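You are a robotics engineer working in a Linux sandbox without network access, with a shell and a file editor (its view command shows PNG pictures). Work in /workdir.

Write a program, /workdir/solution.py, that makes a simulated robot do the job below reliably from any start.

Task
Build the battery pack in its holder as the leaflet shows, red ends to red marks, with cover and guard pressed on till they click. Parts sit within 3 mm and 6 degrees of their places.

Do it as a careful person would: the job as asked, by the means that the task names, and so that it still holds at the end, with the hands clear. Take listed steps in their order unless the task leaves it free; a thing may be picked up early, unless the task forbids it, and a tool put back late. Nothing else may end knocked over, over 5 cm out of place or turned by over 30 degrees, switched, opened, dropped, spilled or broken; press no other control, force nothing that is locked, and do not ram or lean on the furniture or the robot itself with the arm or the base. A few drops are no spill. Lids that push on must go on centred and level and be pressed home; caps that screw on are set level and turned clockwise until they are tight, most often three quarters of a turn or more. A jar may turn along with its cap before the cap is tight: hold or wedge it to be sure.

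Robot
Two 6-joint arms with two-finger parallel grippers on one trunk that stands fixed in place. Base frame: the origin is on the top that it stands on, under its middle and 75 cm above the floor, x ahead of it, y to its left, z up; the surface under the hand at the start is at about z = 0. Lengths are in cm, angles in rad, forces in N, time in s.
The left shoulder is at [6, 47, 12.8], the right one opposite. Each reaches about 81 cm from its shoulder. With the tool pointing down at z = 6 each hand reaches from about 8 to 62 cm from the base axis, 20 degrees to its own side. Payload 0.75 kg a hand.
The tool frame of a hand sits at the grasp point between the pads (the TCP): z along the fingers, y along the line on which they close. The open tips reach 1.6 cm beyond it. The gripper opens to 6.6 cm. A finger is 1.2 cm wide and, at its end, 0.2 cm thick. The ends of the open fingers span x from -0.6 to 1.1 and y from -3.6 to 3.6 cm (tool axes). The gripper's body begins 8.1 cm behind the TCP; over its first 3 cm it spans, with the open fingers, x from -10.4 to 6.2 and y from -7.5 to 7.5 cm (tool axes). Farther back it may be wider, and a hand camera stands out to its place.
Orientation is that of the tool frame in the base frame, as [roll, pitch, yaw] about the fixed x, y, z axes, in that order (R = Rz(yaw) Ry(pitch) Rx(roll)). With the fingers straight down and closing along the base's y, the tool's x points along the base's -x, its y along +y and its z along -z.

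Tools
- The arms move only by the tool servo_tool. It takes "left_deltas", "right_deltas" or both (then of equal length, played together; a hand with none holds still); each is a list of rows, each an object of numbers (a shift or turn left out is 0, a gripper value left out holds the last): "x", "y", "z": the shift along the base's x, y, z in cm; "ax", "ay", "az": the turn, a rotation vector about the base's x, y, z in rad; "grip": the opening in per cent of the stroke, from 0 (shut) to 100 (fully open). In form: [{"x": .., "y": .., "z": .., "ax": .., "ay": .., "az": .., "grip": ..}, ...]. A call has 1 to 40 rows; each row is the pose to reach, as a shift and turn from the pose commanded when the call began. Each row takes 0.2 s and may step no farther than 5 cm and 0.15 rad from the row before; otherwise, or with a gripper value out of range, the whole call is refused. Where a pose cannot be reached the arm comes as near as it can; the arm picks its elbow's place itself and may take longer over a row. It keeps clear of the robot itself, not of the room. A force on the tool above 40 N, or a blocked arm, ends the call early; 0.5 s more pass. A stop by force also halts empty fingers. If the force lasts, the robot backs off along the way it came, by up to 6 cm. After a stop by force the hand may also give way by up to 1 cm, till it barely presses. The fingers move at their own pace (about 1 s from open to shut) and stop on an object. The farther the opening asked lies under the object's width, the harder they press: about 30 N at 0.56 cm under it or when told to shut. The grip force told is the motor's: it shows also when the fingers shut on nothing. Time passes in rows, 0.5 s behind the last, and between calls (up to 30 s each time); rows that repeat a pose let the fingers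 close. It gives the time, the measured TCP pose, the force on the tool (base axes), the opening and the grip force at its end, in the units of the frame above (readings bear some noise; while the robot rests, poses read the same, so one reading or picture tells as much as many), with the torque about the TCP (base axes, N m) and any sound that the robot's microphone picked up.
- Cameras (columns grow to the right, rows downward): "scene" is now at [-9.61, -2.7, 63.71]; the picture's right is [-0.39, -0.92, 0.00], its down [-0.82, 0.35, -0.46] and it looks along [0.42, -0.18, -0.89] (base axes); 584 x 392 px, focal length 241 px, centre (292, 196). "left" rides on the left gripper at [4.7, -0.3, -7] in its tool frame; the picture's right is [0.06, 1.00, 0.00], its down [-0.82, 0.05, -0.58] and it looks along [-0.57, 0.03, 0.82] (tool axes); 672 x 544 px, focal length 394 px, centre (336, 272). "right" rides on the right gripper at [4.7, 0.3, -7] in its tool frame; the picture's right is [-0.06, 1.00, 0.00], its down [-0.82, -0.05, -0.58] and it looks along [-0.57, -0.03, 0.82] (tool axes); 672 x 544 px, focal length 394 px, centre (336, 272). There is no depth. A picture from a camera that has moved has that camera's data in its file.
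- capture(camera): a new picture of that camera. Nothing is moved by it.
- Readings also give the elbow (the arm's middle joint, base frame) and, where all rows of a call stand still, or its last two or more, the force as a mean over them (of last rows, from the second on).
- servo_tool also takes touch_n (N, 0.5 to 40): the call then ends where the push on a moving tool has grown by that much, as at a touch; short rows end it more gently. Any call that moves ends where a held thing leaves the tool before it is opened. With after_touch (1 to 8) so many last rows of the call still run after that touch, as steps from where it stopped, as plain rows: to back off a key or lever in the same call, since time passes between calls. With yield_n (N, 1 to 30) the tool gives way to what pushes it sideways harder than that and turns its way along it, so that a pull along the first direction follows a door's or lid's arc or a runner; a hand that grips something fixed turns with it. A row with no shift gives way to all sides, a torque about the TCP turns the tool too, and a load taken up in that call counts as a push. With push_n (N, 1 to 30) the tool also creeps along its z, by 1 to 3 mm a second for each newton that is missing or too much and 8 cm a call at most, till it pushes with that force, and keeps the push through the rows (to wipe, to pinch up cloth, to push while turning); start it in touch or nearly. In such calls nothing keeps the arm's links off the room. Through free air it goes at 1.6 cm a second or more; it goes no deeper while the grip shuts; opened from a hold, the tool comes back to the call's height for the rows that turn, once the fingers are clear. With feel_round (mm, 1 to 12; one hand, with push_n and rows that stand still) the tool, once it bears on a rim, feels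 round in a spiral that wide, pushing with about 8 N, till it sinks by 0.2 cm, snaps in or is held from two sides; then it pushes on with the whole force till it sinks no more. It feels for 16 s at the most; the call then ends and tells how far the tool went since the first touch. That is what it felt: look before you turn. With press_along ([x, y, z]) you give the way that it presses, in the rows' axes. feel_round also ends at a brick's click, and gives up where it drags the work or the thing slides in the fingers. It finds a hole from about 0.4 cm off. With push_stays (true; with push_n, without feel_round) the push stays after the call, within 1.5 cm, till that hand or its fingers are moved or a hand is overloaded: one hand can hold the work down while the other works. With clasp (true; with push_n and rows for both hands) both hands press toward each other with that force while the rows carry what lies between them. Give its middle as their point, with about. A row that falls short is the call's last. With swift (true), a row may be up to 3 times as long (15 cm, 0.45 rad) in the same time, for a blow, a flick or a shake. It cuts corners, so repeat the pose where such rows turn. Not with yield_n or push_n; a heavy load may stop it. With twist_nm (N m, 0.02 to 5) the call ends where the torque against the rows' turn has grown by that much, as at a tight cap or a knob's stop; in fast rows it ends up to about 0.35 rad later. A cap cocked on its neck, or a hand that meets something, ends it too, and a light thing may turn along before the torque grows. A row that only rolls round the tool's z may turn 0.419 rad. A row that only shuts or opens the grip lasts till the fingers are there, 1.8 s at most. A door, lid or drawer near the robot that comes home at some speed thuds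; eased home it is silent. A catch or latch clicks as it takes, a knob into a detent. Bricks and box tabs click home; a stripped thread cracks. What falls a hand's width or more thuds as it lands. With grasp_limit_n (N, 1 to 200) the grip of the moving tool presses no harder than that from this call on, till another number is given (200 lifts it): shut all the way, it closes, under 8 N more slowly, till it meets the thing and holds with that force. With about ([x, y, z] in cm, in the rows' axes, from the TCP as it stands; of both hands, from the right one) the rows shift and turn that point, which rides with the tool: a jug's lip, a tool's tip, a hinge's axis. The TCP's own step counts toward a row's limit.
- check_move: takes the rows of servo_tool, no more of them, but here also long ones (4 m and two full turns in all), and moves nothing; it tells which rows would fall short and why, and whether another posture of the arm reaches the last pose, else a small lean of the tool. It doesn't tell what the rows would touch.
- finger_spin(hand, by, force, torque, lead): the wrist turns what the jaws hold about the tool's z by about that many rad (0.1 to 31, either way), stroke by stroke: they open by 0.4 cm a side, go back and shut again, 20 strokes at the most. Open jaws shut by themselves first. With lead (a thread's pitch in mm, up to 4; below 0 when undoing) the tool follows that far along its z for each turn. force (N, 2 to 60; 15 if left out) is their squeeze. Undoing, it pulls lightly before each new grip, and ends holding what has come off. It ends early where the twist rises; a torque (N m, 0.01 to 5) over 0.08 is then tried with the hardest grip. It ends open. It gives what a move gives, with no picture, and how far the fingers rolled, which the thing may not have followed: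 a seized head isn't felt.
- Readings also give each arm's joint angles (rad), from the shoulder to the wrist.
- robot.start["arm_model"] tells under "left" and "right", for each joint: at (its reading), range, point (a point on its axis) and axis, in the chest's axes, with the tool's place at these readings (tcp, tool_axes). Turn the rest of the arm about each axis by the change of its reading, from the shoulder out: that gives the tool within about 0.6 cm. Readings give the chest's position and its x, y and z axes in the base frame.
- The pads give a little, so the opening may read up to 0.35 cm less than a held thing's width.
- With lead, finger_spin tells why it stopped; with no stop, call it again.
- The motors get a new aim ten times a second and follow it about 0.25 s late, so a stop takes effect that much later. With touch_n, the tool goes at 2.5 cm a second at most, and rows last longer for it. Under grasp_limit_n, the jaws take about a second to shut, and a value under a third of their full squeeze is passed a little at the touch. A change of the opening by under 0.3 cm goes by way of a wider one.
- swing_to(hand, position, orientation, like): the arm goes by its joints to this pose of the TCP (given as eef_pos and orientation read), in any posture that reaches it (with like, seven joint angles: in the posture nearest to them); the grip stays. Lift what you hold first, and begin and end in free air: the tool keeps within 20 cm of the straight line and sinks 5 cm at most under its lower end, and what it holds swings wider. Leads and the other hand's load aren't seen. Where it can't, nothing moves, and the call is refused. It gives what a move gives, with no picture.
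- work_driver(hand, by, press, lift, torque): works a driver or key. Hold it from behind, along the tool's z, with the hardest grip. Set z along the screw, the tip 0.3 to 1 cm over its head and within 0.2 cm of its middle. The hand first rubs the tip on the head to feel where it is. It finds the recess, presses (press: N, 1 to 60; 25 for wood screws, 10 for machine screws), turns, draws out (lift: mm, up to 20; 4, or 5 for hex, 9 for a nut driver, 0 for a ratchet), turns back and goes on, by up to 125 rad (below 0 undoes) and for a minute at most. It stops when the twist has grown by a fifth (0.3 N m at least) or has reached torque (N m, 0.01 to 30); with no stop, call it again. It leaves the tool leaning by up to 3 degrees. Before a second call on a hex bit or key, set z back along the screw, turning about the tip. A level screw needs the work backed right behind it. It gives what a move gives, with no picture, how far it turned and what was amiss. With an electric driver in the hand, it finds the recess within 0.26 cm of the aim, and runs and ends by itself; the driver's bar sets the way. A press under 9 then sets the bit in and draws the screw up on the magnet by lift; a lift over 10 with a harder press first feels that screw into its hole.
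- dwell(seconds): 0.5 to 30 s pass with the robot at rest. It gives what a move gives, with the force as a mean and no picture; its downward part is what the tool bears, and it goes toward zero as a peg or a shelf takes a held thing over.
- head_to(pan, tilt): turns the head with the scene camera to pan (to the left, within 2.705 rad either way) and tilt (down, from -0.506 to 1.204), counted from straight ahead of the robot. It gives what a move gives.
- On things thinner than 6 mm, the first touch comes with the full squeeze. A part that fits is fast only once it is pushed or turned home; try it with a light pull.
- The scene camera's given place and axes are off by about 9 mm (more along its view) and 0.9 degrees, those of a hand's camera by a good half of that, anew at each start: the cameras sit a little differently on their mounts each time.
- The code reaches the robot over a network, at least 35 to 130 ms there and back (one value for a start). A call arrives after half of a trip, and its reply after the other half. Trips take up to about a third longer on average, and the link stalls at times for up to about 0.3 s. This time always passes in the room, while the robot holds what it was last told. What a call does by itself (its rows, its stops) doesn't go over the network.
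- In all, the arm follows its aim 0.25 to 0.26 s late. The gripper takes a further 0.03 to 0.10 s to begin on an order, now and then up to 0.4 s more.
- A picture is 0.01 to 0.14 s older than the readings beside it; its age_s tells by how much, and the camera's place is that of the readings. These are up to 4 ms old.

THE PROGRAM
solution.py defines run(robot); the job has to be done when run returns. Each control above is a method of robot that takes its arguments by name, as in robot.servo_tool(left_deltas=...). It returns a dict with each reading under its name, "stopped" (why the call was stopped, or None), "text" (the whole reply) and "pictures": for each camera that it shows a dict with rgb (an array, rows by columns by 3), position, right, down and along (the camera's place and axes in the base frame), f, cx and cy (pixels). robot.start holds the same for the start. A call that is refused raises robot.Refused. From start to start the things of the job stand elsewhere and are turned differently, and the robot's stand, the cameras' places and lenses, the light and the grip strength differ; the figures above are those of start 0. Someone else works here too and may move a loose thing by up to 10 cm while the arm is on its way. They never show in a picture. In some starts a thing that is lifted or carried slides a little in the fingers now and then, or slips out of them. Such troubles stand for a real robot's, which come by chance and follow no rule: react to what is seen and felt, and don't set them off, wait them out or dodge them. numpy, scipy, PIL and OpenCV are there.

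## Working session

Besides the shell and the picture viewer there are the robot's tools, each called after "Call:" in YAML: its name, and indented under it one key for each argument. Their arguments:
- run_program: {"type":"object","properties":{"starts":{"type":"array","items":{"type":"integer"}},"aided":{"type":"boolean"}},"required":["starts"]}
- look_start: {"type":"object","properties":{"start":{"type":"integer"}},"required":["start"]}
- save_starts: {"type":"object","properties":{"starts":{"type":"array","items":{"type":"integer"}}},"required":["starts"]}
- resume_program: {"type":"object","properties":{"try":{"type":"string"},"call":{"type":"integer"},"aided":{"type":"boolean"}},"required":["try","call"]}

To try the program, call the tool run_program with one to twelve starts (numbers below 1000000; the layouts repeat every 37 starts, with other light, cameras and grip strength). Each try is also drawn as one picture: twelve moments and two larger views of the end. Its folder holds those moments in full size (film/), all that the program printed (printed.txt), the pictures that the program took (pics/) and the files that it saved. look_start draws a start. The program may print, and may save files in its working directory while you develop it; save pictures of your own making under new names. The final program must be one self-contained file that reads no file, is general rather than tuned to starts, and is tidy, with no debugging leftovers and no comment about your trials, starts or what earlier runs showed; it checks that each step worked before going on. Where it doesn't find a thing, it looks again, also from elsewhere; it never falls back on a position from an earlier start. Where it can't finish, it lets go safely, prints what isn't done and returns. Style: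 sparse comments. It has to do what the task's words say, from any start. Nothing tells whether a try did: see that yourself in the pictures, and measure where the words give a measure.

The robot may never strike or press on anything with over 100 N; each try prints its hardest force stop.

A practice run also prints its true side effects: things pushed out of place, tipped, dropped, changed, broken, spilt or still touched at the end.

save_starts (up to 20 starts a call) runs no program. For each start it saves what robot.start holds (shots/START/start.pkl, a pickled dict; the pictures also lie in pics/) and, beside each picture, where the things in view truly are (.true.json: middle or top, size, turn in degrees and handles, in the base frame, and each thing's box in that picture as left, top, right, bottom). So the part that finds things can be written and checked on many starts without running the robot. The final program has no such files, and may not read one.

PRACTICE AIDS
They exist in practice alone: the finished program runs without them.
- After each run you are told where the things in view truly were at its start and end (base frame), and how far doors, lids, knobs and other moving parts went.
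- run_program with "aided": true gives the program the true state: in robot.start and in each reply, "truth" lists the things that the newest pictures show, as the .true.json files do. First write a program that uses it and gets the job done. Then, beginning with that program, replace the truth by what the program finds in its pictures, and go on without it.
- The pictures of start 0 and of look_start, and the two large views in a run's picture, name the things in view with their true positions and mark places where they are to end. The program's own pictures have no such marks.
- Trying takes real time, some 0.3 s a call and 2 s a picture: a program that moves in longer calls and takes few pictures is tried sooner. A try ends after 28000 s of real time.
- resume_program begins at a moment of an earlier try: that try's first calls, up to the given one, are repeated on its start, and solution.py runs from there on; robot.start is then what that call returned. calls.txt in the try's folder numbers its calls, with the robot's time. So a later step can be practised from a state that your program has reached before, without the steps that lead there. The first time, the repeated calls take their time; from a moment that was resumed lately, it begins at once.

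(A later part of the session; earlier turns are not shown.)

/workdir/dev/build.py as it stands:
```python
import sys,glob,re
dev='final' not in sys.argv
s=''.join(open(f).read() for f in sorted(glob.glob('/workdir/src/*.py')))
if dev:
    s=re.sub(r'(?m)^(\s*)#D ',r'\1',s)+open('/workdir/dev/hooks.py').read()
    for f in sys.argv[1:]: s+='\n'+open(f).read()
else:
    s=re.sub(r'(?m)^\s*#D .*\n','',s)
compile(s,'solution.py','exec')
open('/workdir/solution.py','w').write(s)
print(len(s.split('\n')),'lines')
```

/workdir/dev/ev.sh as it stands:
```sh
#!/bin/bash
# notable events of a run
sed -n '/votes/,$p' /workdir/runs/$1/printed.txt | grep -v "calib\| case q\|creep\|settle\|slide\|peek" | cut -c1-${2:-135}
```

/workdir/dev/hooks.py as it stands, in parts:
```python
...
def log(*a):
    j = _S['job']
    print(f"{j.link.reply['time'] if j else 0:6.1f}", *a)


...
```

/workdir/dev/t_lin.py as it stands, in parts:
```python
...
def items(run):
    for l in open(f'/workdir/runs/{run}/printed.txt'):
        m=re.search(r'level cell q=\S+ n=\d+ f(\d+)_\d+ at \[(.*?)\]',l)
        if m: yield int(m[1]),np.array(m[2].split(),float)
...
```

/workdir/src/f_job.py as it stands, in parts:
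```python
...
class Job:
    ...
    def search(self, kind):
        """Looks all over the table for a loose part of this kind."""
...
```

Call:
run_program:
  starts: [52,73,60,43]

```text
start 52: the program ran to its end; ended at 586 s after 461 calls; force stops 0; side effects: none; picture: runs/019_start52/film.png
truly, at the start (base frame, cm): battery cell middle [11.7, 34.6, 1.7], turned -85.0 degrees; battery cell middle [12.1, 30.0, 1.7], turned -85.0 degrees; battery cell middle [12.6, 25.4, 1.7], turned -85.0 degrees; battery cell middle [13.0, 20.8, 1.7], turned -85.0 degrees; battery cell middle [13.4, 16.3, 1.7], turned -85.0 degrees; cell clamp middle [22.2, 29.1, 0.5], turned 79.0 degrees; circuit board middle [31.5, -49.2, 1.0], turned -130.0 degrees; pack cover middle [22.8, -28.9, 2.8], turned -26.0 degrees; terminal guard middle [3.8, -33.0, 0.8], turned -37.0 degrees; battery pack leaflet middle [44.4, 28.5, 13.3], turned -106.0 degrees; lower pack case middle [22.0, -4.0, 3.3], turned -90.0 degrees; stereo camera leaflet middle [54.1, -28.0, 13.3], turned 90.0 degrees; cell cradle middle [12.5, 25.5, 0.6], turned -85.0 degrees
truly, at the end (base frame, cm): battery cell middle [21.9, -3.9, 2.9], turned 90.0 degrees; battery cell middle [21.9, -1.7, 2.9], turned -90.0 degrees; battery cell middle [21.9, -6.3, 2.9], turned 90.0 degrees; battery cell middle [21.9, 0.4, 2.9], turned 90.0 degrees; battery cell middle [22.0, -8.4, 2.9], turned -90.0 degrees; cell clamp middle [21.9, -4.0, 4.3], turned 90.0 degrees; circuit board middle [21.9, -4.0, 5.8], turned -90.0 degrees; pack cover middle [22.0, -4.0, 4.8], turned -90.0 degrees; terminal guard middle [22.0, -4.0, 7.1], turned -90.0 degrees; battery pack leaflet middle [44.4, 28.5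, 13.3], turned -106.0 degrees; cell cradle middle [12.5, 26.3, 0.6], turned -85.0 degrees; stereo camera leaflet middle [54.1, -28.0, 13.3], turned 90.0 degrees
7 n=142 f058_091 at [  3.87 -33.07  -0.22] d [-0.08  0.01  0.1   0.   -0.   -0.01]
 544.9   settle 1 [ 0.02  0.1  -0.01  0.06  0.61  0.18]
 546.0   creep [-0.3  -0.43 -1.61 -0.59  0.41 -0.26] F [0.7 0.8 3.5] w 5.49
 547.0   creep [-0.28 -0.32 -1.15 -0.57  0.34 -0.12] F [1.1 1.1 3.6] w 5.49
 548.0   creep [ 0.04 -0.24 -0.62 -0.15  0.14 -0.12] F [0.7 1.5 2.1] w 5.49
 549.0   creep [-0.07 -0.01  0.   -0.17  0.64 -0.11] F [1.8 1.1 3.7] w 5.49
 550.8 grasp guard left 0.01 width 3.81 [-0.07  0.07  0.08  0.18  0.54 -0.03]
 558.0 held guard q=0.88 n=141 f059_092 at [21.78 -3.73 10.5 ] d [-0.03  0.01  0.06  0.41  0.09 -0.29]
 558.0 case q=0.88 n=122 f059_093 at [21.87 -3.86 -0.02] d [-0.03  0.07 -0.02 -0.04  0.11 -0.08]
 558.0   calib right chi 3.4 local [-0.03  0.04 -0.02 -0.09  0.07 -0.04]
 560.6   creep [-0.02  0.1  -1.23 -0.67  0.55 -0.08] F [1.6 2.2 3.2] w 3.81
 561.6   creep [ 0.01  0.04 -0.55  0.13 -0.15 -0.13] F [-4.4 -7.5 -2.5] w 3.81
 562.7   creep [-0.11 -0.14 -0.21 -0.04 -0.05 -0.08] F [0.9 1.4 3. ] w 3.81
 563.7   creep [-0.04 -0.03  0.14  0.13 -0.15 -0.01] F [2.  2.4 2.7] w 3.81
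 563.7 held guard q=0.87 n=141 f060_094 at [21.94 -3.87  7.96] d [-0.01  0.   -0.01  0.19  0.35 -0.01]
 563.7 case q=0.96 n=156 f060_095 at [21.96 -3.84  0.03] d [ 0.05  0.06  0.03  0.1  -0.36 -0.02]
 563.7   calib right chi 3.7 local [ 0.04  0.05  0.02  0.11 -0.31 -0.02]
 563.7   settle 0 [-0.06  0.02  0.18  0.05 -0.86 -0.02]
 565.2   creep [-0.08  0.   -0.37  0.05 -0.86  0.04] F [-0.6 -0.2  1.6] w 3.81
 566.2   creep [-0.05 -0.08 -0.27  0.23 -0.05 -0.02] F [ 2.8  5.2 -0.6] w 3.81
 567.2   creep [ 0.09 -0.07 -0.09  0.24 -0.05 -0.02] F [4.1 8.8 0.2] w 3.81
 568.3   creep [ 0.09 -0.07 -0.08  0.23  0.06  0.04] F [3.8 8.2 0.6] w 3.81
 569.3   creep [-0.02  0.    0.02  0.27  0.41  0.03] F [4.6 8.1 0.8] w 3.81
 570.3   creep [-0.01  0.08 -1.32  0.38  0.47 -0.22] F [0.1 0.1 2.3] w 3.81
 571.3   creep [-0.02  0.05 -1.21  0.38  0.47 -0.22] F [0.8 1.4 2.8] w 3.81
 572.4   creep [ 0.05  0.08 -0.93  0.33  0.36 -0.09] F [1.3 3.7 3.2] w 3.81
 573.4   creep [ 0.04  0.07 -0.77  0.22  0.35 -0.17] F [0.7 2.  3.3] w 3.81
 574.4   creep [ 0.06  0.08 -0.39  0.39  0.36 -0.09] F [1.1 2.9 3.2] w 3.81
 575.4 REPLY None ['heard: snap']
 575.4   creep [ 0.02  0.06 -0.25  0.22  0.36 -0.04] F [2.2 5.2 8.1] w 3.81
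 575.4 entered guard [-0.02 -0.06 -0.15 -0.22 -0.36  0.04] [2.2 5.2 8.1]
 575.4 peek guard q=0.86 n=141 f061_096 at [21.92 -3.89  6.16] d [ 0.01  0.01 -0.15 -0.44 -0.15  0.13]
 580.3 DONE guard

start 73: the program ran to its end; ended at 631 s after 496 calls; force stops 0; side effects: none; picture: runs/019_start73/film.png
truly, at the start (base frame, cm): battery cell middle [11.4, 30.4, 1.7], turned -66.0 degrees; battery cell middle [13.2, 26.1, 1.7], turned -66.0 degrees; battery cell middle [15.1, 21.9, 1.7], turned -66.0 degrees; battery cell middle [16.9, 17.7, 1.7], turned -66.0 degrees; battery cell middle [18.8, 13.5, 1.7], turned -66.0 degrees; cell clamp middle [36.4, 31.7, 0.5], turned 94.0 degrees; circuit board middle [39.1, -46.7, 1.0], turned -66.0 degrees; pack cover middle [39.1, -28.6, 2.8], turned 114.0 degrees; terminal guard middle [8.8, -34.2, 0.8], turned -59.0 degrees; lower pack case middle [27.0, -4.0, 3.3], turned -90.0 degrees; stereo camera leaflet middle [59.1, -28.0, 13.3], turned 90.0 degrees; cell cradle middle [15.0, 22.0, 0.6], turned -66.0 degrees; battery pack leaflet middle [61.7, 17.3, 13.3], turned -93.0 degrees
truly, at the end (base frame, cm): battery cell middle [26.9, -3.9, 2.9], turned 91.0 degrees; battery cell middle [26.9, -1.7, 2.9], turned -90.0 degrees; battery cell middle [26.9, -6.2, 2.9], turned 90.0 degrees; battery cell middle [26.9, 0.5, 2.9], turned 90.0 degrees; battery cell middle [27.0, -8.3, 2.9], turned -90.0 degrees; cell clamp middle [27.0, -4.0, 4.3], turned 90.0 degrees; circuit board middle [27.0, -4.0, 5.8], turned -90.0 degrees; pack cover middle [27.0, -4.0, 4.8], turned 90.0 degrees; terminal guard middle [27.0, -4.0, 7.1], turned 90.0 degrees; cell cradle middle [15.0, 22.1, 0.6],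 turned -66.0 degrees; stereo camera leaflet middle [59.1, -28.0, 13.3], turned 90.0 degrees
.9  -3.14  0.    0.  ] width 3.9 True
 578.3 locate guard q=0.94 n=174 f061_095 at [ 29.17 -30.5   -0.19] d [ 0.04 -0.02  0.12 -0.02 -0.02  0.15]
 579.6   settle 0 [ 0.03  0.06  0.16 -0.19  0.02 -0.1 ]
 580.6   creep [-0.05 -0.04 -1.71 -0.19 -0.04 -0.1 ] F [0.1 0.  2.7] w 5.48
 581.6   creep [-0.12 -0.06 -1.1  -0.19  0.02 -0.1 ] F [0.6 0.2 3.3] w 5.48
 582.6   creep [-0.05 -0.02 -0.52 -0.19  0.02 -0.1 ] F [0.1 1.7 2.5] w 5.48
 583.6   creep [ 0.12  0.02  0.09  0.11 -0.76 -0.11] F [-0.6  0.2  2.9] w 5.48
 585.5 grasp guard left -0.09 width 3.81 [ 0.06  0.03  0.11  0.03 -0.54  0.12]
 596.9 held guard q=0.92 n=169 f062_096 at [27.45 -4.04 10.45] d [ 0.02 -0.    0.05 -0.13 -0.73 -0.09]
 596.9 case q=0.93 n=137 f062_097 at [27.44 -3.95 -0.  ] d [-0.12  0.05 -0.    0.09  0.29  0.18]
 596.9   calib right chi 4.9 local [-0.1   0.04 -0.    0.07  0.29  0.17]
 600.7   creep [-0.05 -0.01 -0.97 -0.08  0.31  0.02] F [1.5 1.2 2.1] w 3.81
 601.7   creep [-0.03 -0.02 -0.39 -0.05 -0.15  0.08] F [0.1 0.7 2.2] w 3.81
 602.7   creep [-0.   -0.01 -0.01 -0.05 -0.15  0.07] F [-0.2  1.4  2.7] w 3.81
 602.7 held guard q=0.91 n=169 f063_098 at [27.55 -3.99  8.1 ] d [-0.01  0.   -0.01  0.01  0.41 -0.03]
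 602.7 case q=0.92 n=166 f063_099 at [27.5  -3.93  0.01] d [-0.05  0.07  0.01 -0.    0.02  0.15]
 602.7   calib right chi 5.1 local [-0.05  0.06  0.01 -0.    0.03  0.14]
 605.3   settle 2 [ 0.    0.03  0.24 -0.32 -0.77 -0.21]
 606.3   creep [ 0.04  0.02 -0.31 -0.27 -0.83  0.14] F [-3.2 -3.7  1.4] w 3.81
 607.3   creep [-0.04 -0.01 -0.27 -0.33 -0.66  0.02] F [0.6 0.2 1.2] w 3.81
 608.3   creep [-0.09 -0.06 -0.19 -0.33 -0.66  0.02] F [0.2 0.4 2.9] w 3.81
 609.3   creep [-0.02  0.07  0.07 -0.27 -0.77  0.14] F [0.3 3.3 2.3] w 3.81
 610.4   creep [-0.02  0.07 -1.4  -0.28 -0.66  0.14] F [1.2 1.4 2.5] w 3.81
 611.4   creep [-0.02  0.04 -1.19 -0.33 -0.66  0.14] F [1.1 1.5 2.5] w 3.81
 612.4   creep [-0.04  0.04 -0.97 -0.33 -0.66  0.14] F [-0.3  0.9  3.5] w 3.81
 613.4   creep [-0.03  0.07 -0.73 -0.33 -0.66  0.13] F [0.7 1.2 2.9] w 3.81
 614.4   creep [-0.04  0.12 -0.51 -0.33 -0.66  0.13] F [-0.6  3.   3.1] w 3.81
 615.4   creep [-0.04  0.08 -0.37 -0.33 -0.66  0.13] F [0.7 1.2 3.8] w 3.81
 616.4 REPLY None ['heard: snap']
 616.4   creep [-0.05  0.06 -0.25 -0.33 -0.66  0.13] F [-0.2  1.8  3.4] w 3.81
 616.4 entered guard [ 0.05 -0.06 -0.15  0.33  0.66 -0.13] [-0.2  1.8  3.4]
 616.4 peek guard q=0.94 n=170 f064_100 at [27.53 -3.99  6.15] d [-0.01 -0.   -0.1   0.34 -0.11  0.03]
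 621.3 DONE guard

start 60: the program ran to its end; ended at 631 s after 495 calls; force stops 0; side effects: none; picture: runs/019_start60/film.png
truly, at the start (base frame, cm): battery cell middle [9.2, 31.4, 1.7], turned -75.0 degrees; battery cell middle [10.4, 26.9, 1.7], turned -75.0 degrees; battery cell middle [11.6, 22.5, 1.7], turned -75.0 degrees; battery cell middle [12.7, 18.0, 1.7], turned -75.0 degrees; battery cell middle [13.9, 13.6, 1.7], turned -75.0 degrees; cell clamp middle [31.3, 27.1, 0.5], turned -144.0 degrees; circuit board middle [8.6, -31.9, 1.0], turned 110.0 degrees; pack cover middle [34.9, -48.1, 2.8], turned -23.0 degrees; terminal guard middle [39.7, -19.0, 0.8], turned -101.0 degrees; lower pack case middle [27.0, -4.0, 3.3], turned -90.0 degrees; battery pack leaflet middle [55.2, 19.6, 13.3], turned -87.0 degrees; cell cradle middle [11.6, 22.6, 0.6], turned -75.0 degrees; stereo camera leaflet middle [59.1, -28.0, 13.3], turned 90.0 degrees
truly, at the end (base frame, cm): battery cell middle [26.9, -4.1, 2.9], turned 90.0 degrees; battery cell middle [27.0, -1.7, 2.9], turned -90.0 degrees; battery cell middle [26.9, -6.3, 2.9], turned 90.0 degrees; battery cell middle [26.9, 0.5, 2.9], turned 90.0 degrees; battery cell middle [27.0, -8.4, 2.9], turned -90.0 degrees; cell clamp middle [26.9, -4.0, 4.3], turned -90.0 degrees; pack cover middle [27.0, -4.0, 4.8], turned -90.0 degrees; terminal guard middle [27.0, -4.0, 7.1], turned 90.0 degrees; cell cradle middle [11.3, 23.2, 0.6], turned -77.0 degrees; stereo camera leaflet middle [59.1, -28.0, 13.3], turned 90.0 degrees; battery pack leaflet middle [55.2, 19.6, 13.3], turned -87.0 degrees; lower pack case middle [27.0, -4.0, 3.3], turned -90.0 degrees
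95 -0.43 -0.09] F [0.9 1.4 7.3] w 3.18
 596.2   creep [-0.11 -0.16 -1.53 -1.01 -0.38 -0.09] F [ 1.  2. 12.] w 3.18
 596.2 entered guard [0.11 0.16 1.13 1.01 0.38 0.09] [ 1.  2. 12.]
 596.2 peek guard q=0.91 n=146 f061_096 at [26.83 -4.11  7.45] d [ 0.1   0.21  1.17  1.06  0.34 -0.05]
 599.5 held guard q=0.92 n=170 f062_097 at [26.54 -4.19 10.53] d [-0.    0.01  0.01  0.02  0.11 -0.05]
 599.5 case q=0.57 n=70 f062_098 at [26.7  -4.29  0.05] d [-0.    0.03  0.05 -0.    0.11  0.02]
 599.5   calib right chi 3.4 local [-0.01  0.02  0.04 -0.03  0.07  0.02]
 602.0   creep [ 0.02 -0.03 -1.39  0.07  0.77 -0.07] F [0.8 1.1 2.1] w 3.18
 603.1   creep [ 0.04 -0.03 -0.84  0.07  0.76 -0.1 ] F [0.8 1.2 2.2] w 3.18
 604.1   creep [ 0.02 -0.02 -0.21  0.07  0.87 -0.12] F [0.  0.6 2.4] w 3.18
 605.1   creep [ 0.04 -0.01  0.05  0.07  0.87 -0.13] F [0.2 1.3 3. ] w 3.18
 605.1 held guard q=0.92 n=170 f063_099 at [26.7  -4.29  8.05] d [ 0.   -0.   -0.    0.08 -0.04  0.01]
 605.1 case q=0.89 n=130 f063_100 at [26.72 -4.29 -0.01] d [ 0.   -0.   -0.01 -0.07  0.15 -0.03]
 605.1   calib right chi 2.9 local [-0.   -0.   -0.01 -0.05  0.16 -0.02]
 606.7   settle 1 [-0.02  0.03  0.09  0.2  -0.28 -0.14]
 607.7   creep [-0.06 -0.05 -0.52  0.2  -0.28 -0.14] F [-3.5 -6.8 -0.6] w 3.18
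 608.7   creep [-0.08 -0.08 -0.53  0.2  -0.28 -0.14] F [-3.2 -7.8 -0.7] w 3.18
 609.7   creep [-0.11 -0.1  -0.54  0.14 -0.28 -0.14] F [-1.5 -3.4  1.8] w 3.18
 610.7   creep [-0.06 -0.2  -0.53 -0.2  -0.45 -0.16] F [0.  0.6 2.7] w 3.18
 611.7   creep [-0.21 -0.07 -0.49  0.02 -0.27  0.25] F [-0.8 -2.8 -0.4] w 3.18
 612.7   creep [-0.01 -0.09 -0.47  0.01 -0.84  0.35] F [0.2 0.6 0.5] w 3.18
 613.7   creep [-0.01  0.02 -0.26  0.54 -0.99 -0.28] F [-1.2 -0.6  1.2] w 3.18
 614.7   creep [ 0.05  0.07  0.23  0.31 -0.12 -0.29] F [ 4.6  9.6 -0.7] w 3.18
 615.7   creep [ 0.07  0.06 -1.06  0.14  0.   -0.19] F [1.7 1.8 2.1] w 3.18
 616.7   creep [ 0.09  0.06 -0.87  0.02  0.12 -0.08] F [2.9 3.  3. ] w 3.18
 617.8   creep [ 0.09  0.04 -0.83  0.02  0.12 -0.08] F [1.9 1.8 2.2] w 3.18
 618.8   creep [ 0.11  0.06 -0.58 -0.04  0.24 -0.09] F [2.2 2.  2.8] w 3.18
 619.7   creep [ 0.12  0.09 -0.38 -0.15  0.23 -0.11] F [2.4 2.1 3.1] w 3.18
 620.7 REPLY None ['heard: snap']
 620.7   creep [ 0.09  0.1  -0.28 -0.27  0.35 -0.05] F [2.  2.8 2.9] w 3.18
 620.7 entered guard [-0.09 -0.1  -0.12  0.27 -0.35  0.05] [2.  2.8 2.9]
 620.7 peek guard q=0.89 n=170 f064_101 at [26.64 -4.38  6.16] d [-0.03  0.01 -0.14  0.39 -0.45  0.07]
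 625.4 DONE guard

start 43: the program ran to its end; ended at 586 s after 469 calls; force stops 0; side effects: none; picture: runs/019_start43/film.png
truly, at the start (base frame, cm): battery cell middle [16.0, 24.8, 1.7], turned -121.0 degrees; battery cell middle [13.6, 20.8, 1.7], turned -121.0 degrees; battery cell middle [11.2, 16.9, 1.7], turned -121.0 degrees; battery cell middle [8.8, 13.0, 1.7], turned -121.0 degrees; battery cell middle [6.4, 9.1, 1.7], turned -121.0 degrees; cell clamp middle [39.5, -2.0, 0.5], turned 66.0 degrees; circuit board middle [25.0, -25.0, 1.0], turned 169.0 degrees; pack cover middle [40.4, -22.0, 2.8], turned 95.0 degrees; terminal guard middle [22.1, -40.5, 0.8], turned -82.0 degrees; lower pack case middle [27.0, -4.0, 3.3], turned -90.0 degrees; stereo camera leaflet middle [59.1, -28.0, 13.3], turned 90.0 degrees; battery pack leaflet middle [60.6, 19.5, 13.3], turned -91.0 degrees; cell cradle middle [11.2, 17.0, 0.6], turned -121.0 degrees
truly, at the end (base frame, cm): battery cell middle [26.9, -3.9, 2.9], turned 90.0 degrees; battery cell middle [26.9, -1.8, 2.9], turned -90.0 degrees; battery cell middle [26.9, -6.2, 2.9], turned 90.0 degrees; battery cell middle [26.9, 0.5, 2.9], turned 90.0 degrees; battery cell middle [26.9, -8.4, 2.9], turned -90.0 degrees; cell clamp middle [27.0, -4.0, 4.3], turned -90.0 degrees; circuit board middle [27.0, -3.9, 5.8], turned -90.0 degrees; pack cover middle [27.0, -4.0, 4.8], turned 90.0 degrees; terminal guard middle [27.0, -4.0, 7.1], turned 90.0 degrees; cell cradle middle [11.3, 17.2, 0.6], turned -121.0 degrees; stereo camera leaflet middle [59.1, -28.0, 13.3], turned 90.0 degrees; battery pack leaflet middle [60.6, 19.5, 13.3], turned -91.0 degrees; lower pack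 case middle [27.0, -4.0, 3.3], turned -90.0 degrees
3.0   settle 0 [-0.08  0.06  0.04 -0.01  0.24 -0.11]
 534.0   creep [ 0.05  0.06 -1.67  0.03 -0.16  0.04] F [0.4 0.2 3.7] w 5.49
 535.0   creep [-0.01 -0.03 -1.04  0.01 -0.17 -0.22] F [0.8 0.3 3.9] w 5.49
 535.9   creep [ 0.   -0.04 -0.46 -0.03 -0.12  0.16] F [0.  0.4 4.2] w 5.49
 536.9   creep [-0.07  0.07  0.08 -0.04 -0.13  0.25] F [1.3 1.5 3.9] w 5.49
 538.7 grasp guard left -0.08 width 3.78 [-0.05  0.08  0.11 -0.06 -0.02  0.25]
 549.6 held guard q=0.89 n=169 f059_092 at [27.37 -3.94 10.4 ] d [ 0.03  0.01  0.02  0.22 -0.39 -0.1 ]
 549.6 case q=0.83 n=111 f059_093 at [27.32 -4.17  0.03] d [-0.03  0.    0.03  0.12  0.21  0.04]
 549.6   calib right chi 4.3 local [-0.03  0.    0.02  0.11  0.21  0.04]
 552.2   creep [ 0.03 -0.04 -1.41 -0.04  0.63 -0.16] F [1.6 2.2 2.3] w 3.78
 553.2   creep [ 0.05 -0.08 -0.82 -0.27  0.91 -0.18] F [1.5 2.5 2.9] w 3.78
 554.1   creep [-0.02  0.01 -0.06  0.26 -0.17  0.44] F [-1.2 -1.3  1.6] w 3.78
 555.1   creep [-0.01  0.03  0.03  0.39 -0.29 -0.08] F [-2.  -3.1  0.1] w 3.78
 555.1 held guard q=0.88 n=169 f060_094 at [27.36 -4.2   8.07] d [-0.    0.   -0.    0.03  0.24  0.03]
 555.1 case q=0.75 n=114 f060_095 at [27.29 -4.14  0.01] d [-0.07  0.01  0.01 -0.13  0.24  0.08]
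 555.1   calib right chi 4.3 local [-0.06  0.01  0.01 -0.11  0.22  0.07]
 559.5   settle 3 [-0.04  0.02  0.25 -0.06 -0.47 -0.03]
 560.4   creep [ 0.04 -0.07 -0.37 -0.41 -0.76  0.27] F [-1.9 -2.8  0. ] w 3.78
 561.4   creep [ 0.01 -0.07 -0.26 -0.29 -0.7  -0.02] F [0.7 1.1 1.3] w 3.78
 562.5   creep [-0.09  0.01 -0.06  0.05 -0.36 -0.15] F [-0.4 -2.2  0.5] w 3.78
 563.5   creep [ 0.05  0.07  0.1   0.24 -1.1   0.08] F [-1.3 -5.5 -1.4] w 3.78
 564.4   creep [ 0.05  0.07 -1.44  0.24 -1.1   0.08] F [ 0.6 -1.5  3. ] w 3.78
 565.4   creep [ 0.03 -0.03 -1.36  0.06 -1.1   0.02] F [0.9 1.  2.7] w 3.78
 566.4   creep [ 0.05 -0.07 -1.19  0.06 -1.11  0.02] F [1.4 1.4 3.7] w 3.78
 567.3   creep [ 0.04 -0.01 -0.94 -0.06 -1.05 -0.05] F [1.3 1.9 2.5] w 3.78
 568.3   creep [ 0.03 -0.05 -0.76 -0.06 -1.05 -0.05] F [0.8 2.1 2.7] w 3.78
 569.3   creep [ 0.06  0.03 -0.45 -0.06 -1.06  0.05] F [0.4 2.5 3.1] w 3.78
 570.2   creep [ 0.05  0.04 -0.39 -0.06 -1.06  0.05] F [0.9 0.8 3.2] w 3.78
 571.2 REPLY None ['heard: snap']
 571.2   creep [-0.02  0.03 -0.24 -0.18 -1.    0.04] F [1.1 0.5 9. ] w 3.78
 571.2 entered guard [ 0.02 -0.03 -0.16  0.18  1.   -0.04] [1.1 0.5 9. ]
 571.2 peek guard q=0.85 n=170 f061_096 at [27.29 -4.17  6.13] d [-0.03 -0.   -0.14  0.21  0.35 -0.19]
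 576.7 DONE guard
```

```bash
cd /workdir; for r in 019_start52 019_start73 019_start60 019_start43; do echo == $r; bash dev/ev.sh $r 120 | grep -v "held\|locate\|level\|perched" | cut -c1-110 | grep -v "plan\|grasp.*left -\?0\.[01]" ; done
```

```text
== 019_start52
  80.8 votes [ 15. -15.  16. -15.  15.] parts [('cell', array([13. , 16.7])), ('cell', array([11.6, 35.4])), (
 131.1 DONE cell
 190.3 DONE cell
 251.9 DONE cell
 302.1 DONE cell
 364.3 DONE cell
 408.8 entered clamp [-0.01 -0.08 -0.08 -1.31  0.37  0.05] [ 0.2 -4.3 13.8]
 415.6 DONE clamp
 470.5 entered board [ 0.    0.01 -0.06 -0.29  0.16  0.15] [ 0.3 -0.5  8.9]
 479.5 DONE board
 523.6 REPLY None ['heard: snap']
 523.6 entered cover [ 0.03  0.04  0.06  0.25  0.32 -0.14] [0.4 0.9 4.6]
 528.7 DONE cover
 536.5 CHECK 8 right hand would fall short: row 7, 8 (row 7: the arm would  ... (row 7: the arm would meet the
 575.4 REPLY None ['heard: snap']
 575.4 entered guard [-0.02 -0.06 -0.15 -0.22 -0.36  0.04] [2.2 5.2 8.1]
 580.3 DONE guard
== 019_start73
  77.0 votes [ 15. -16.  16. -14.  14.] parts [('cell', array([17.3, 17.5])), ('cell', array([11.7, 30.2])), (
 136.7 DONE cell
 192.6 DONE cell
 247.9 DONE cell
 302.7 DONE cell
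 355.4 DONE cell
 408.4 entered clamp [-0.02 -0.18 -0.08 -0.07 -0.32 -0.02] [ 2.2 -5.9 11.6]
 415.6 DONE clamp
 463.7 entered board [ 0.08  0.04 -0.13  0.68  0.56  0.14] [ 0.5  0.5 15.4]
 475.6 DONE board
 521.5 REPLY None ['heard: snap']
 521.5 entered cover [-0.03  0.11 -0.06 -0.38 -0.1   0.27] [ 0.4 -1.1 10.3]
 526.7 DONE cover
 526.7 CHECK 20 right hand would fall short: row 20 (row 20: the arm would m ... (row 20: the arm would meet t
 533.6 CHECK 21 right hand would fall short: row 19, 20, 21 (row 19: the arm ... (row 19: the arm would meet t
 533.6 CHECK 9 right hand would fall short: row 6, 7, 8, 9 (row 6: the arm  ... (row 6: the arm would meet the
 533.6 CHECK 19 right hand would fall short: row 19 (row 19: the arm would m ... (row 19: the arm would meet t
 533.6 CHECK 21 right hand would fall short: row 18, 19, 20, 21 (row 18: the ... (row 18: the arm would meet t
 533.6 CHECK 25 right hand would fall short: row 23, 24, 25 (row 23: the arm ... (row 23: the arm would meet t
 533.6 CHECK 19 right hand would fall short: row 19 (row 19: the arm would m ... (row 19: the arm would meet t
 533.6 CHECK 7 right hand would fall short: row 7 (row 7: the arm would mee ... (row 7: the arm would meet the
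 533.6 CHECK 36 right hand would fall short: row 33, 34, 35, 36 (row 33: the ... (row 33: the arm would meet t
 533.6 CHECK 8 right hand would fall short: row 7, 8 (row 7: the arm would  ... (row 7: the arm would meet the
 533.6 CHECK 9 right hand would fall short: row 7, 8, 9 (row 7: the arm wou ... (row 7: the arm would meet the
 616.4 REPLY None ['heard: snap']
 616.4 entered guard [ 0.05 -0.06 -0.15  0.33  0.66 -0.13] [-0.2  1.8  3.4]
 621.3 DONE guard
== 019_start60
  81.7 votes [ 15. -16.  16. -15.  13.] parts [('cell', array([11.8, 26.7])), ('cell', array([14.1, 18.3])), (
 135.4 DONE cell
 195.7 DONE cell
 246.9 DONE cell
 301.0 DONE cell
 307.9 CHECK 5 left hand would fall short: row 5 (row 5: the arm would meet ... (row 5: the arm would meet the
 365.7 DONE cell
 416.3 entered clamp [-0.03 -0.15 -0.05 -0.55 -0.84  0.05] [ 0.7 -0.4 11.1]
 423.4 DONE clamp
 486.2 entered board [ 0.06  0.09 -0.08  0.23  0.16  0.21] [-0.2 -2.2  8.6]
 498.9 DONE board
 547.5 REPLY None ['heard: snap']
 547.5 entered cover [-0.01  0.06 -0.   -0.01 -0.43  0.01] [ 0.5 -0.2  6.5]
 552.8 DONE cover
 596.2 entered guard [0.11 0.16 1.13 1.01 0.38 0.09] [ 1.  2. 12.]
 620.7 REPLY None ['heard: snap']
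 620.7 entered guard [-0.09 -0.1  -0.12  0.27 -0.35  0.05] [2.  2.8 2.9]
 625.4 DONE guard
== 019_start43
  78.3 votes [ 16. -16.  16. -15.  15.] parts [('cell', array([13.8, 21. ])), ('cell', array([15.9, 24.6])), (
 134.8 DONE cell
 190.4 DONE cell
 244.6 DONE cell
 293.9 DONE cell
 346.9 DONE cell
 405.1 entered clamp [ 0.03 -0.07 -0.07  0.   -0.13  0.15] [ 0.   0.3 15. ]
 417.5 DONE clamp
 460.8 entered board [-0.03 -0.04 -0.04  0.5  -0.56 -0.07] [ 0.5  0.3 10.8]
 472.1 DONE board
 518.5 REPLY None ['heard: snap']
 518.5 entered cover [-0.01  0.02  0.    0.79  0.43  0.08] [1.6 2.7 7.8]
 524.0 DONE cover
 571.2 REPLY None ['heard: snap']
 571.2 entered guard [ 0.02 -0.03 -0.16  0.18  1.   -0.04] [1.1 0.5 9. ]
 576.7 DONE guard
```

View /workdir/runs/019_start52/film.png

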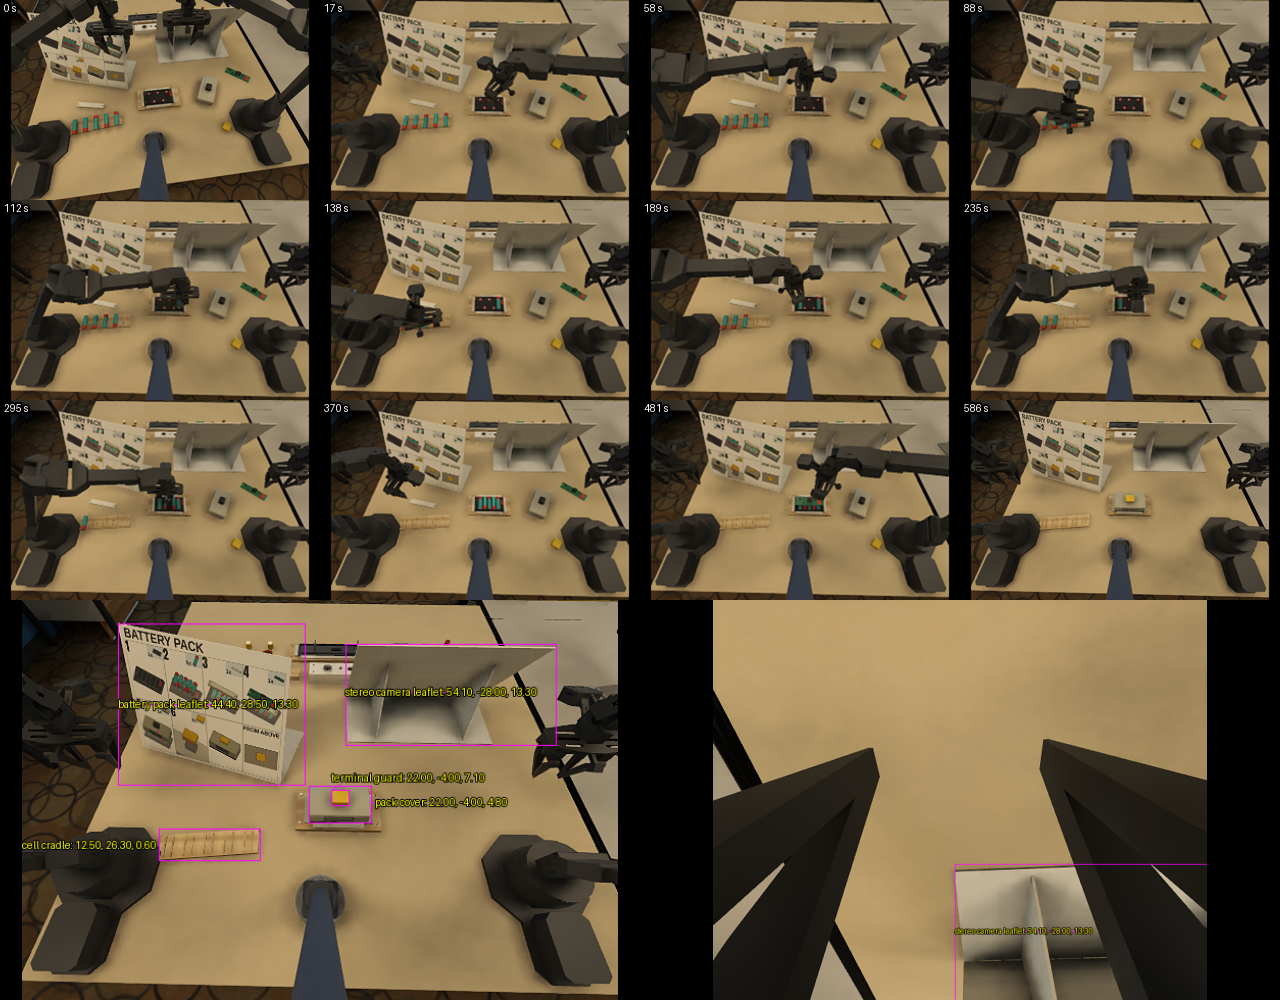

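```bash
cd /workdir; python3 - <<'E'
p='dev/hooks.py'; s=open(p).read()
s=s.replace('''    print(f"{j.link.reply['time'] if j else 0:6.1f}", *a)''','''    with open('log.txt', 'a') as f:
        print(f"{j.link.reply['time'] if j else 0:6.1f}", *a, file=f)''')
open(p,'w').write(s)
E
cat > dev/ev.sh <<'E'
#!/bin/bash
# notable events of a run
f=/workdir/runs/$1/log.txt; [ -f $f ] || f=/workdir/runs/$1/printed.txt
sed -n '/votes/,$p' $f | grep -v "calib\| case q\|creep\|settle\|slide\|peek" | cut -c1-${2:-135}
E
cat > dev/odd.py <<'E'
import sys,re,glob,os
for d in sorted(glob.glob(f'/workdir/runs/{sys.argv[1]}*')):
    f=d+'/log.txt'
    if not os.path.exists(f): f=d+'/printed.txt'
    L=open(f).read().split('\n'); out=[]; low={}
    grasps=sum(' grasp ' in l for l in L); ent=sum(' entered ' in l for l in L); chk=sum('CHECK' in l for l in L)
    for l in L:
        m=re.search(r'(survey|locate \w+|held \w+|level \w+|case) q=([\d.]+)',l)
        if m:
            low[m[1]]=min(low.get(m[1],1),float(m[2]))
        if 'DROPPED' in l or ('REPLY' in l and "None ['heard: snap']" not in l) or ' pushed ' in l or (' plan ' in l and l.endswith('False')): out.append(l[:130])
    print(os.path.basename(d),'grasps',grasps,'entries',ent,'checks',chk,'low',{k:v for k,v in low.items() if v<0.62})
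    for l in out: print('   ',l)
E
python3 dev/odd.py 019; bash dev/ev.sh 019_start52 130 | grep "locate cell\|grasp cell\|plan cell" | head -40
```

```text
019_start43 grasps 9 entries 4 checks 0 low {'case': 0.0, 'held board': 0.58}
019_start52 grasps 9 entries 4 checks 1 low {'case': 0.59}
019_start60 grasps 9 entries 5 checks 1 low {'survey': 0.18, 'case': 0.49}
019_start73 grasps 10 entries 4 checks 11 low {'case': 0.0, 'held guard': 0.4}
  80.8 plan cell left 1.54 pick [-0.   -2.27  1.3  -2.14  2.14  0.16] width 1.8 True
  88.8 locate cell q=0.91 n=120 f010_013 at [12.63 16.16  1.64] d [ 0.54 -0.37 -0.06  0.03  0.    5.21]
  88.8 plan cell left 1.5 pick [-0.   -2.27  1.3  -2.14  2.14  0.16] width 1.8 True
  90.9 locate cell q=0.87 n=120 f011_014 at [12.63 16.17  1.64] d [-0.   -0.01 -0.01 -0.08  0.   -0.16]
 100.0 grasp cell left -0.0 width 1.71 [ 0.05 -0.06  0.04 -0.02 -0.02  0.05]
 131.1 plan cell left 1.09 pick [ 0.    2.27  1.3   2.14  2.14 -0.16] width 1.8 True
 137.4 locate cell q=0.93 n=124 f016_023 at [12.31 20.83  1.54] d [-0.45  0.06 -0.1   0.06 -0.   -2.75]
 137.4 plan cell left 1.04 pick [ 0.    2.27  1.3   2.14  2.14 -0.16] width 1.8 True
 140.6 locate cell q=0.89 n=124 f017_024 at [12.21 20.83  1.59] d [ 0.01  0.1   0.04  0.09  0.   -0.05]
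 149.5 grasp cell left -0.03 width 1.68 [-0.02 -0.05  0.06  0.06 -0.21 -0.21]
 190.3 plan cell left 1.01 pick [-0.   -2.03  1.2  -2.22  2.22  0.  ] width 1.8 True
 196.7 locate cell q=0.84 n=125 f022_033 at [11.97 25.5   1.42] d [-0.34  0.03 -0.12 -0.06  0.    4.69]
 196.7 plan cell left 0.96 pick [-0.   -2.03  1.2  -2.22  2.22  0.  ] width 1.8 True
 200.2 locate cell q=0.84 n=123 f023_034 at [11.84 25.46  1.61] d [ 0.02 -0.13  0.19 -0.03  0.   -0.01]
 209.3 grasp cell left -0.07 width 1.68 [-0.14  0.01  0.12 -0.01  0.25  0.11]
 251.9 plan cell left 0.87 pick [-0.   -2.77  1.2   2.22  2.22 -0.  ] width 1.8 True
 258.9 locate cell q=0.94 n=104 f028_043 at [11.53 30.12  1.55] d [-0.12 -0.01  0.12  0.05 -0.   -2.77]
 258.9 plan cell left 0.77 pick [-0.   -2.77  1.2   2.22  2.22 -0.  ] width 1.8 True
 261.2 locate cell q=0.93 n=71 f029_044 at [11.52 30.09  1.56] d [-0.03  0.01  0.01  0.04  0.   -0.03]
 268.1 grasp cell left -0.02 width 1.71 [ 0.06 -0.07  0.03 -0.15 -0.34 -0.05]
 302.1 plan cell left 2.5 pick [-0.58 -2.77  1.05  1.94  1.94  0.5 ] width 1.8 True
 309.4 locate cell q=0.90 n=92 f034_053 at [11.08 34.89  1.65] d [ 0.24  0.17  0.1   0.02 -0.   -2.36]
 309.4 plan cell left 2.5 pick [-0.58 -2.77  1.05  1.94  1.94  0.5 ] width 1.8 True
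 312.3 locate cell q=0.80 n=61 f035_054 at [10.98 34.76  1.72] d [-0.11  0.11  0.07 -0.   -0.   -0.06]
 324.7 grasp cell left 0.07 width 1.89 [-0.09 -0.07  0.   -0.41  0.44 -0.06]
```

```bash
cd /workdir; awk '$1>=312 && $1<=340' runs/019_start52/printed.txt | cut -c1-130; echo; grep -n "held guard\|held board\|grasp guard\|plan guard\|locate guard" runs/019_start73/printed.txt | cut -c1-140; grep "case q=0.00" runs/019_*/printed.txt | cut -c1-120; grep "survey" runs/019_start60/printed.txt | cut -c1-100
```

```text
 312.3 locate cell q=0.80 n=61 f035_054 at [10.98 34.76  1.72] d [-0.11  0.11  0.07 -0.   -0.   -0.06]
 313.5   settle 0 [ 0.05 -0.15  0.16 -0.07 -0.17  0.44]
 314.5   creep [-0.06  0.88 -1.44  0.    0.41 -0.19] F [ 1.4 -1.5  3.4] w 2.76
 315.5   creep [-0.12  0.62 -1.   -0.21 -0.01  0.28] F [-0.5 -2.2  2.9] w 2.76
 316.5   creep [-0.    0.21 -0.43 -0.44 -0.12  0.07] F [-0.2 -1.8  4.4] w 2.76
 317.5   creep [ 0.03  0.06 -0.09 -0.33 -0.08  0.06] F [-0.9 -3.4 11.1] w 2.7
 318.5   creep [ 0.02  0.08 -0.04 -0.22 -0.07  0.  ] F [-0.9 -6.6 20.4] w 2.64
 324.7 grasp cell left 0.07 width 1.89 [-0.09 -0.07  0.   -0.41  0.44 -0.06]
 336.1 held cell q=0.71 n=61 f036_055 at [20.99 -4.43 10.68] d [ 0.01 -0.01 -0.    0.   -0.   -0.38]
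 336.1 case q=0.79 n=451 f036_056 at [20.98 -4.14  0.04] d [-0.04  0.07  0.04 -0.49 -0.32  0.11]
 336.1   calib left chi 6.1 local [-0.03  0.05  0.03 -0.38 -0.2   0.1 ]

259: 448.4 held board q=0.90 n=171 f048_075 at [27.49 -3.97 10.18] d [-0.01 -0.01  0.02 -0.09  0.   -0.1 ]
265: 454.6 held board q=0.88 n=198 f049_077 at [27.49 -3.97  5.81] d [0.   0.   0.01 0.02 0.   0.  ]
322: 526.7 plan guard right 3.23 pick [ 0.2   1.01  1.78  1.75 -2.14  0.4 ] width 3.3 True
323: 533.6 locate guard q=0.97 n=142 f057_090 at [  9.42 -34.2   -0.22] d [ 0.95  0.03 -0.22 -0.01 -0.    1.3 ]
334: 533.6 plan guard right 3.7 pick [ 0.76  0.32  1.85  0.57 -2.79  0.09] width 3.9 True
335: 540.1 locate guard q=0.97 n=142 f058_091 at [  9.42 -34.19  -0.15] d [ 0.01 -0.    0.07  0.01  0.02 -0.13]
342: 548.3 grasp guard left -0.06 width 4.0 [ 0.03  0.14  0.05 -0.13 -0.35 -0.38]
343: 555.5 held guard q=0.40 n=103 f059_092 at [27.92 -3.93 10.4 ] d [  0.34   0.01   0.12  -0.05 -33.28  -0.76]
352: 571.9 plan guard right 0.04 pick [0.37 0.   1.9  0.   3.14 0.  ] width 3.9 True
353: 576.0 locate guard q=0.92 n=174 f060_094 at [ 29.21 -30.52  -0.31] d [  -0.67   -0.45   -1.7     0.64    0.33 -178.06]
354: 576.0 plan guard right 0.08 pick [-0.37  0.    1.9  -3.14  0.    0.  ] width 3.9 True
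355: 578.3 locate guard q=0.94 n=174 f061_095 at [ 29.17 -30.5   -0.19] d [ 0.04 -0.02  0.12 -0.02 -0.02  0.15]
361: 585.5 grasp guard left -0.09 width 3.81 [ 0.06  0.03  0.11  0.03 -0.54  0.12]
362: 596.9 held guard q=0.92 n=169 f062_096 at [27.45 -4.04 10.45] d [ 0.02 -0.    0.05 -0.13 -0.73 -0.09]
368: 602.7 held guard q=0.91 n=169 f063_098 at [27.55 -3.99  8.1 ] d [-0.01  0.   -0.01  0.01  0.41 -0.03]
runs/019_start43/printed.txt: 493.5 case q=0.00 n=0 f054_086 at [27.34 -4.17 -0.  ] d [ 0. -0. -0. -0.  0.  0.]
runs/019_start43/printed.txt: 499.4 case q=0.00 n=0 f055_088 at [27.34 -4.17 -0.  ] d [ 0. -0. -0.  0. -0. -0.]
runs/019_start73/printed.txt: 500.4 case q=0.00 n=0 f054_086 at [27.55 -4.01  0.  ] d [0. 0. 0. 0. 0. 0.]
runs/019_start73/printed.txt: 506.5 case q=0.00 n=0 f055_088 at [27.55 -4.01  0.  ] d [ 0.  0.  0. -0.  0.  0.]
  17.5 survey q=0.84 n=578 f002_001 at [26.35 -3.11  0.43] d None
  17.5 survey q=0.18 n=516 f002_002 at [26.66 -1.75 -0.74] d None
  17.5 survey q=0.83 n=578 f002_003 at [26.35 -3.11  0.43] d None
  24.9 survey q=0.81 n=457 f003_004 at [26.7  -4.29  0.01] d None
  34.8 survey q=0.88 n=508 f004_005 at [26.82 -4.3  -0.02] d None
  41.3 survey q=0.85 n=729 f005_006 at [26.68 -4.36  0.04] d None
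  58.1 survey q=0.82 n=561 f006_007 at [27.08 -2.59 -0.17] d None
  58.1 survey q=0.82 n=561 f006_008 at [27.08 -2.59 -0.17] d None
  58.1 survey q=0.82 n=561 f006_009 at [27.08 -2.59 -0.17] d None
  65.4 survey q=0.83 n=660 f007_010 at [28.05 -3.84  0.01] d None
  75.1 survey q=0.85 n=659 f008_011 at [27.97 -3.85 -0.03] d None
  81.7 survey q=0.82 n=564 f009_012 at [28.   -3.85 -0.01] d None
```

```bash
cd /workdir; python3 dev/build.py
```

```text
1463 lines
```

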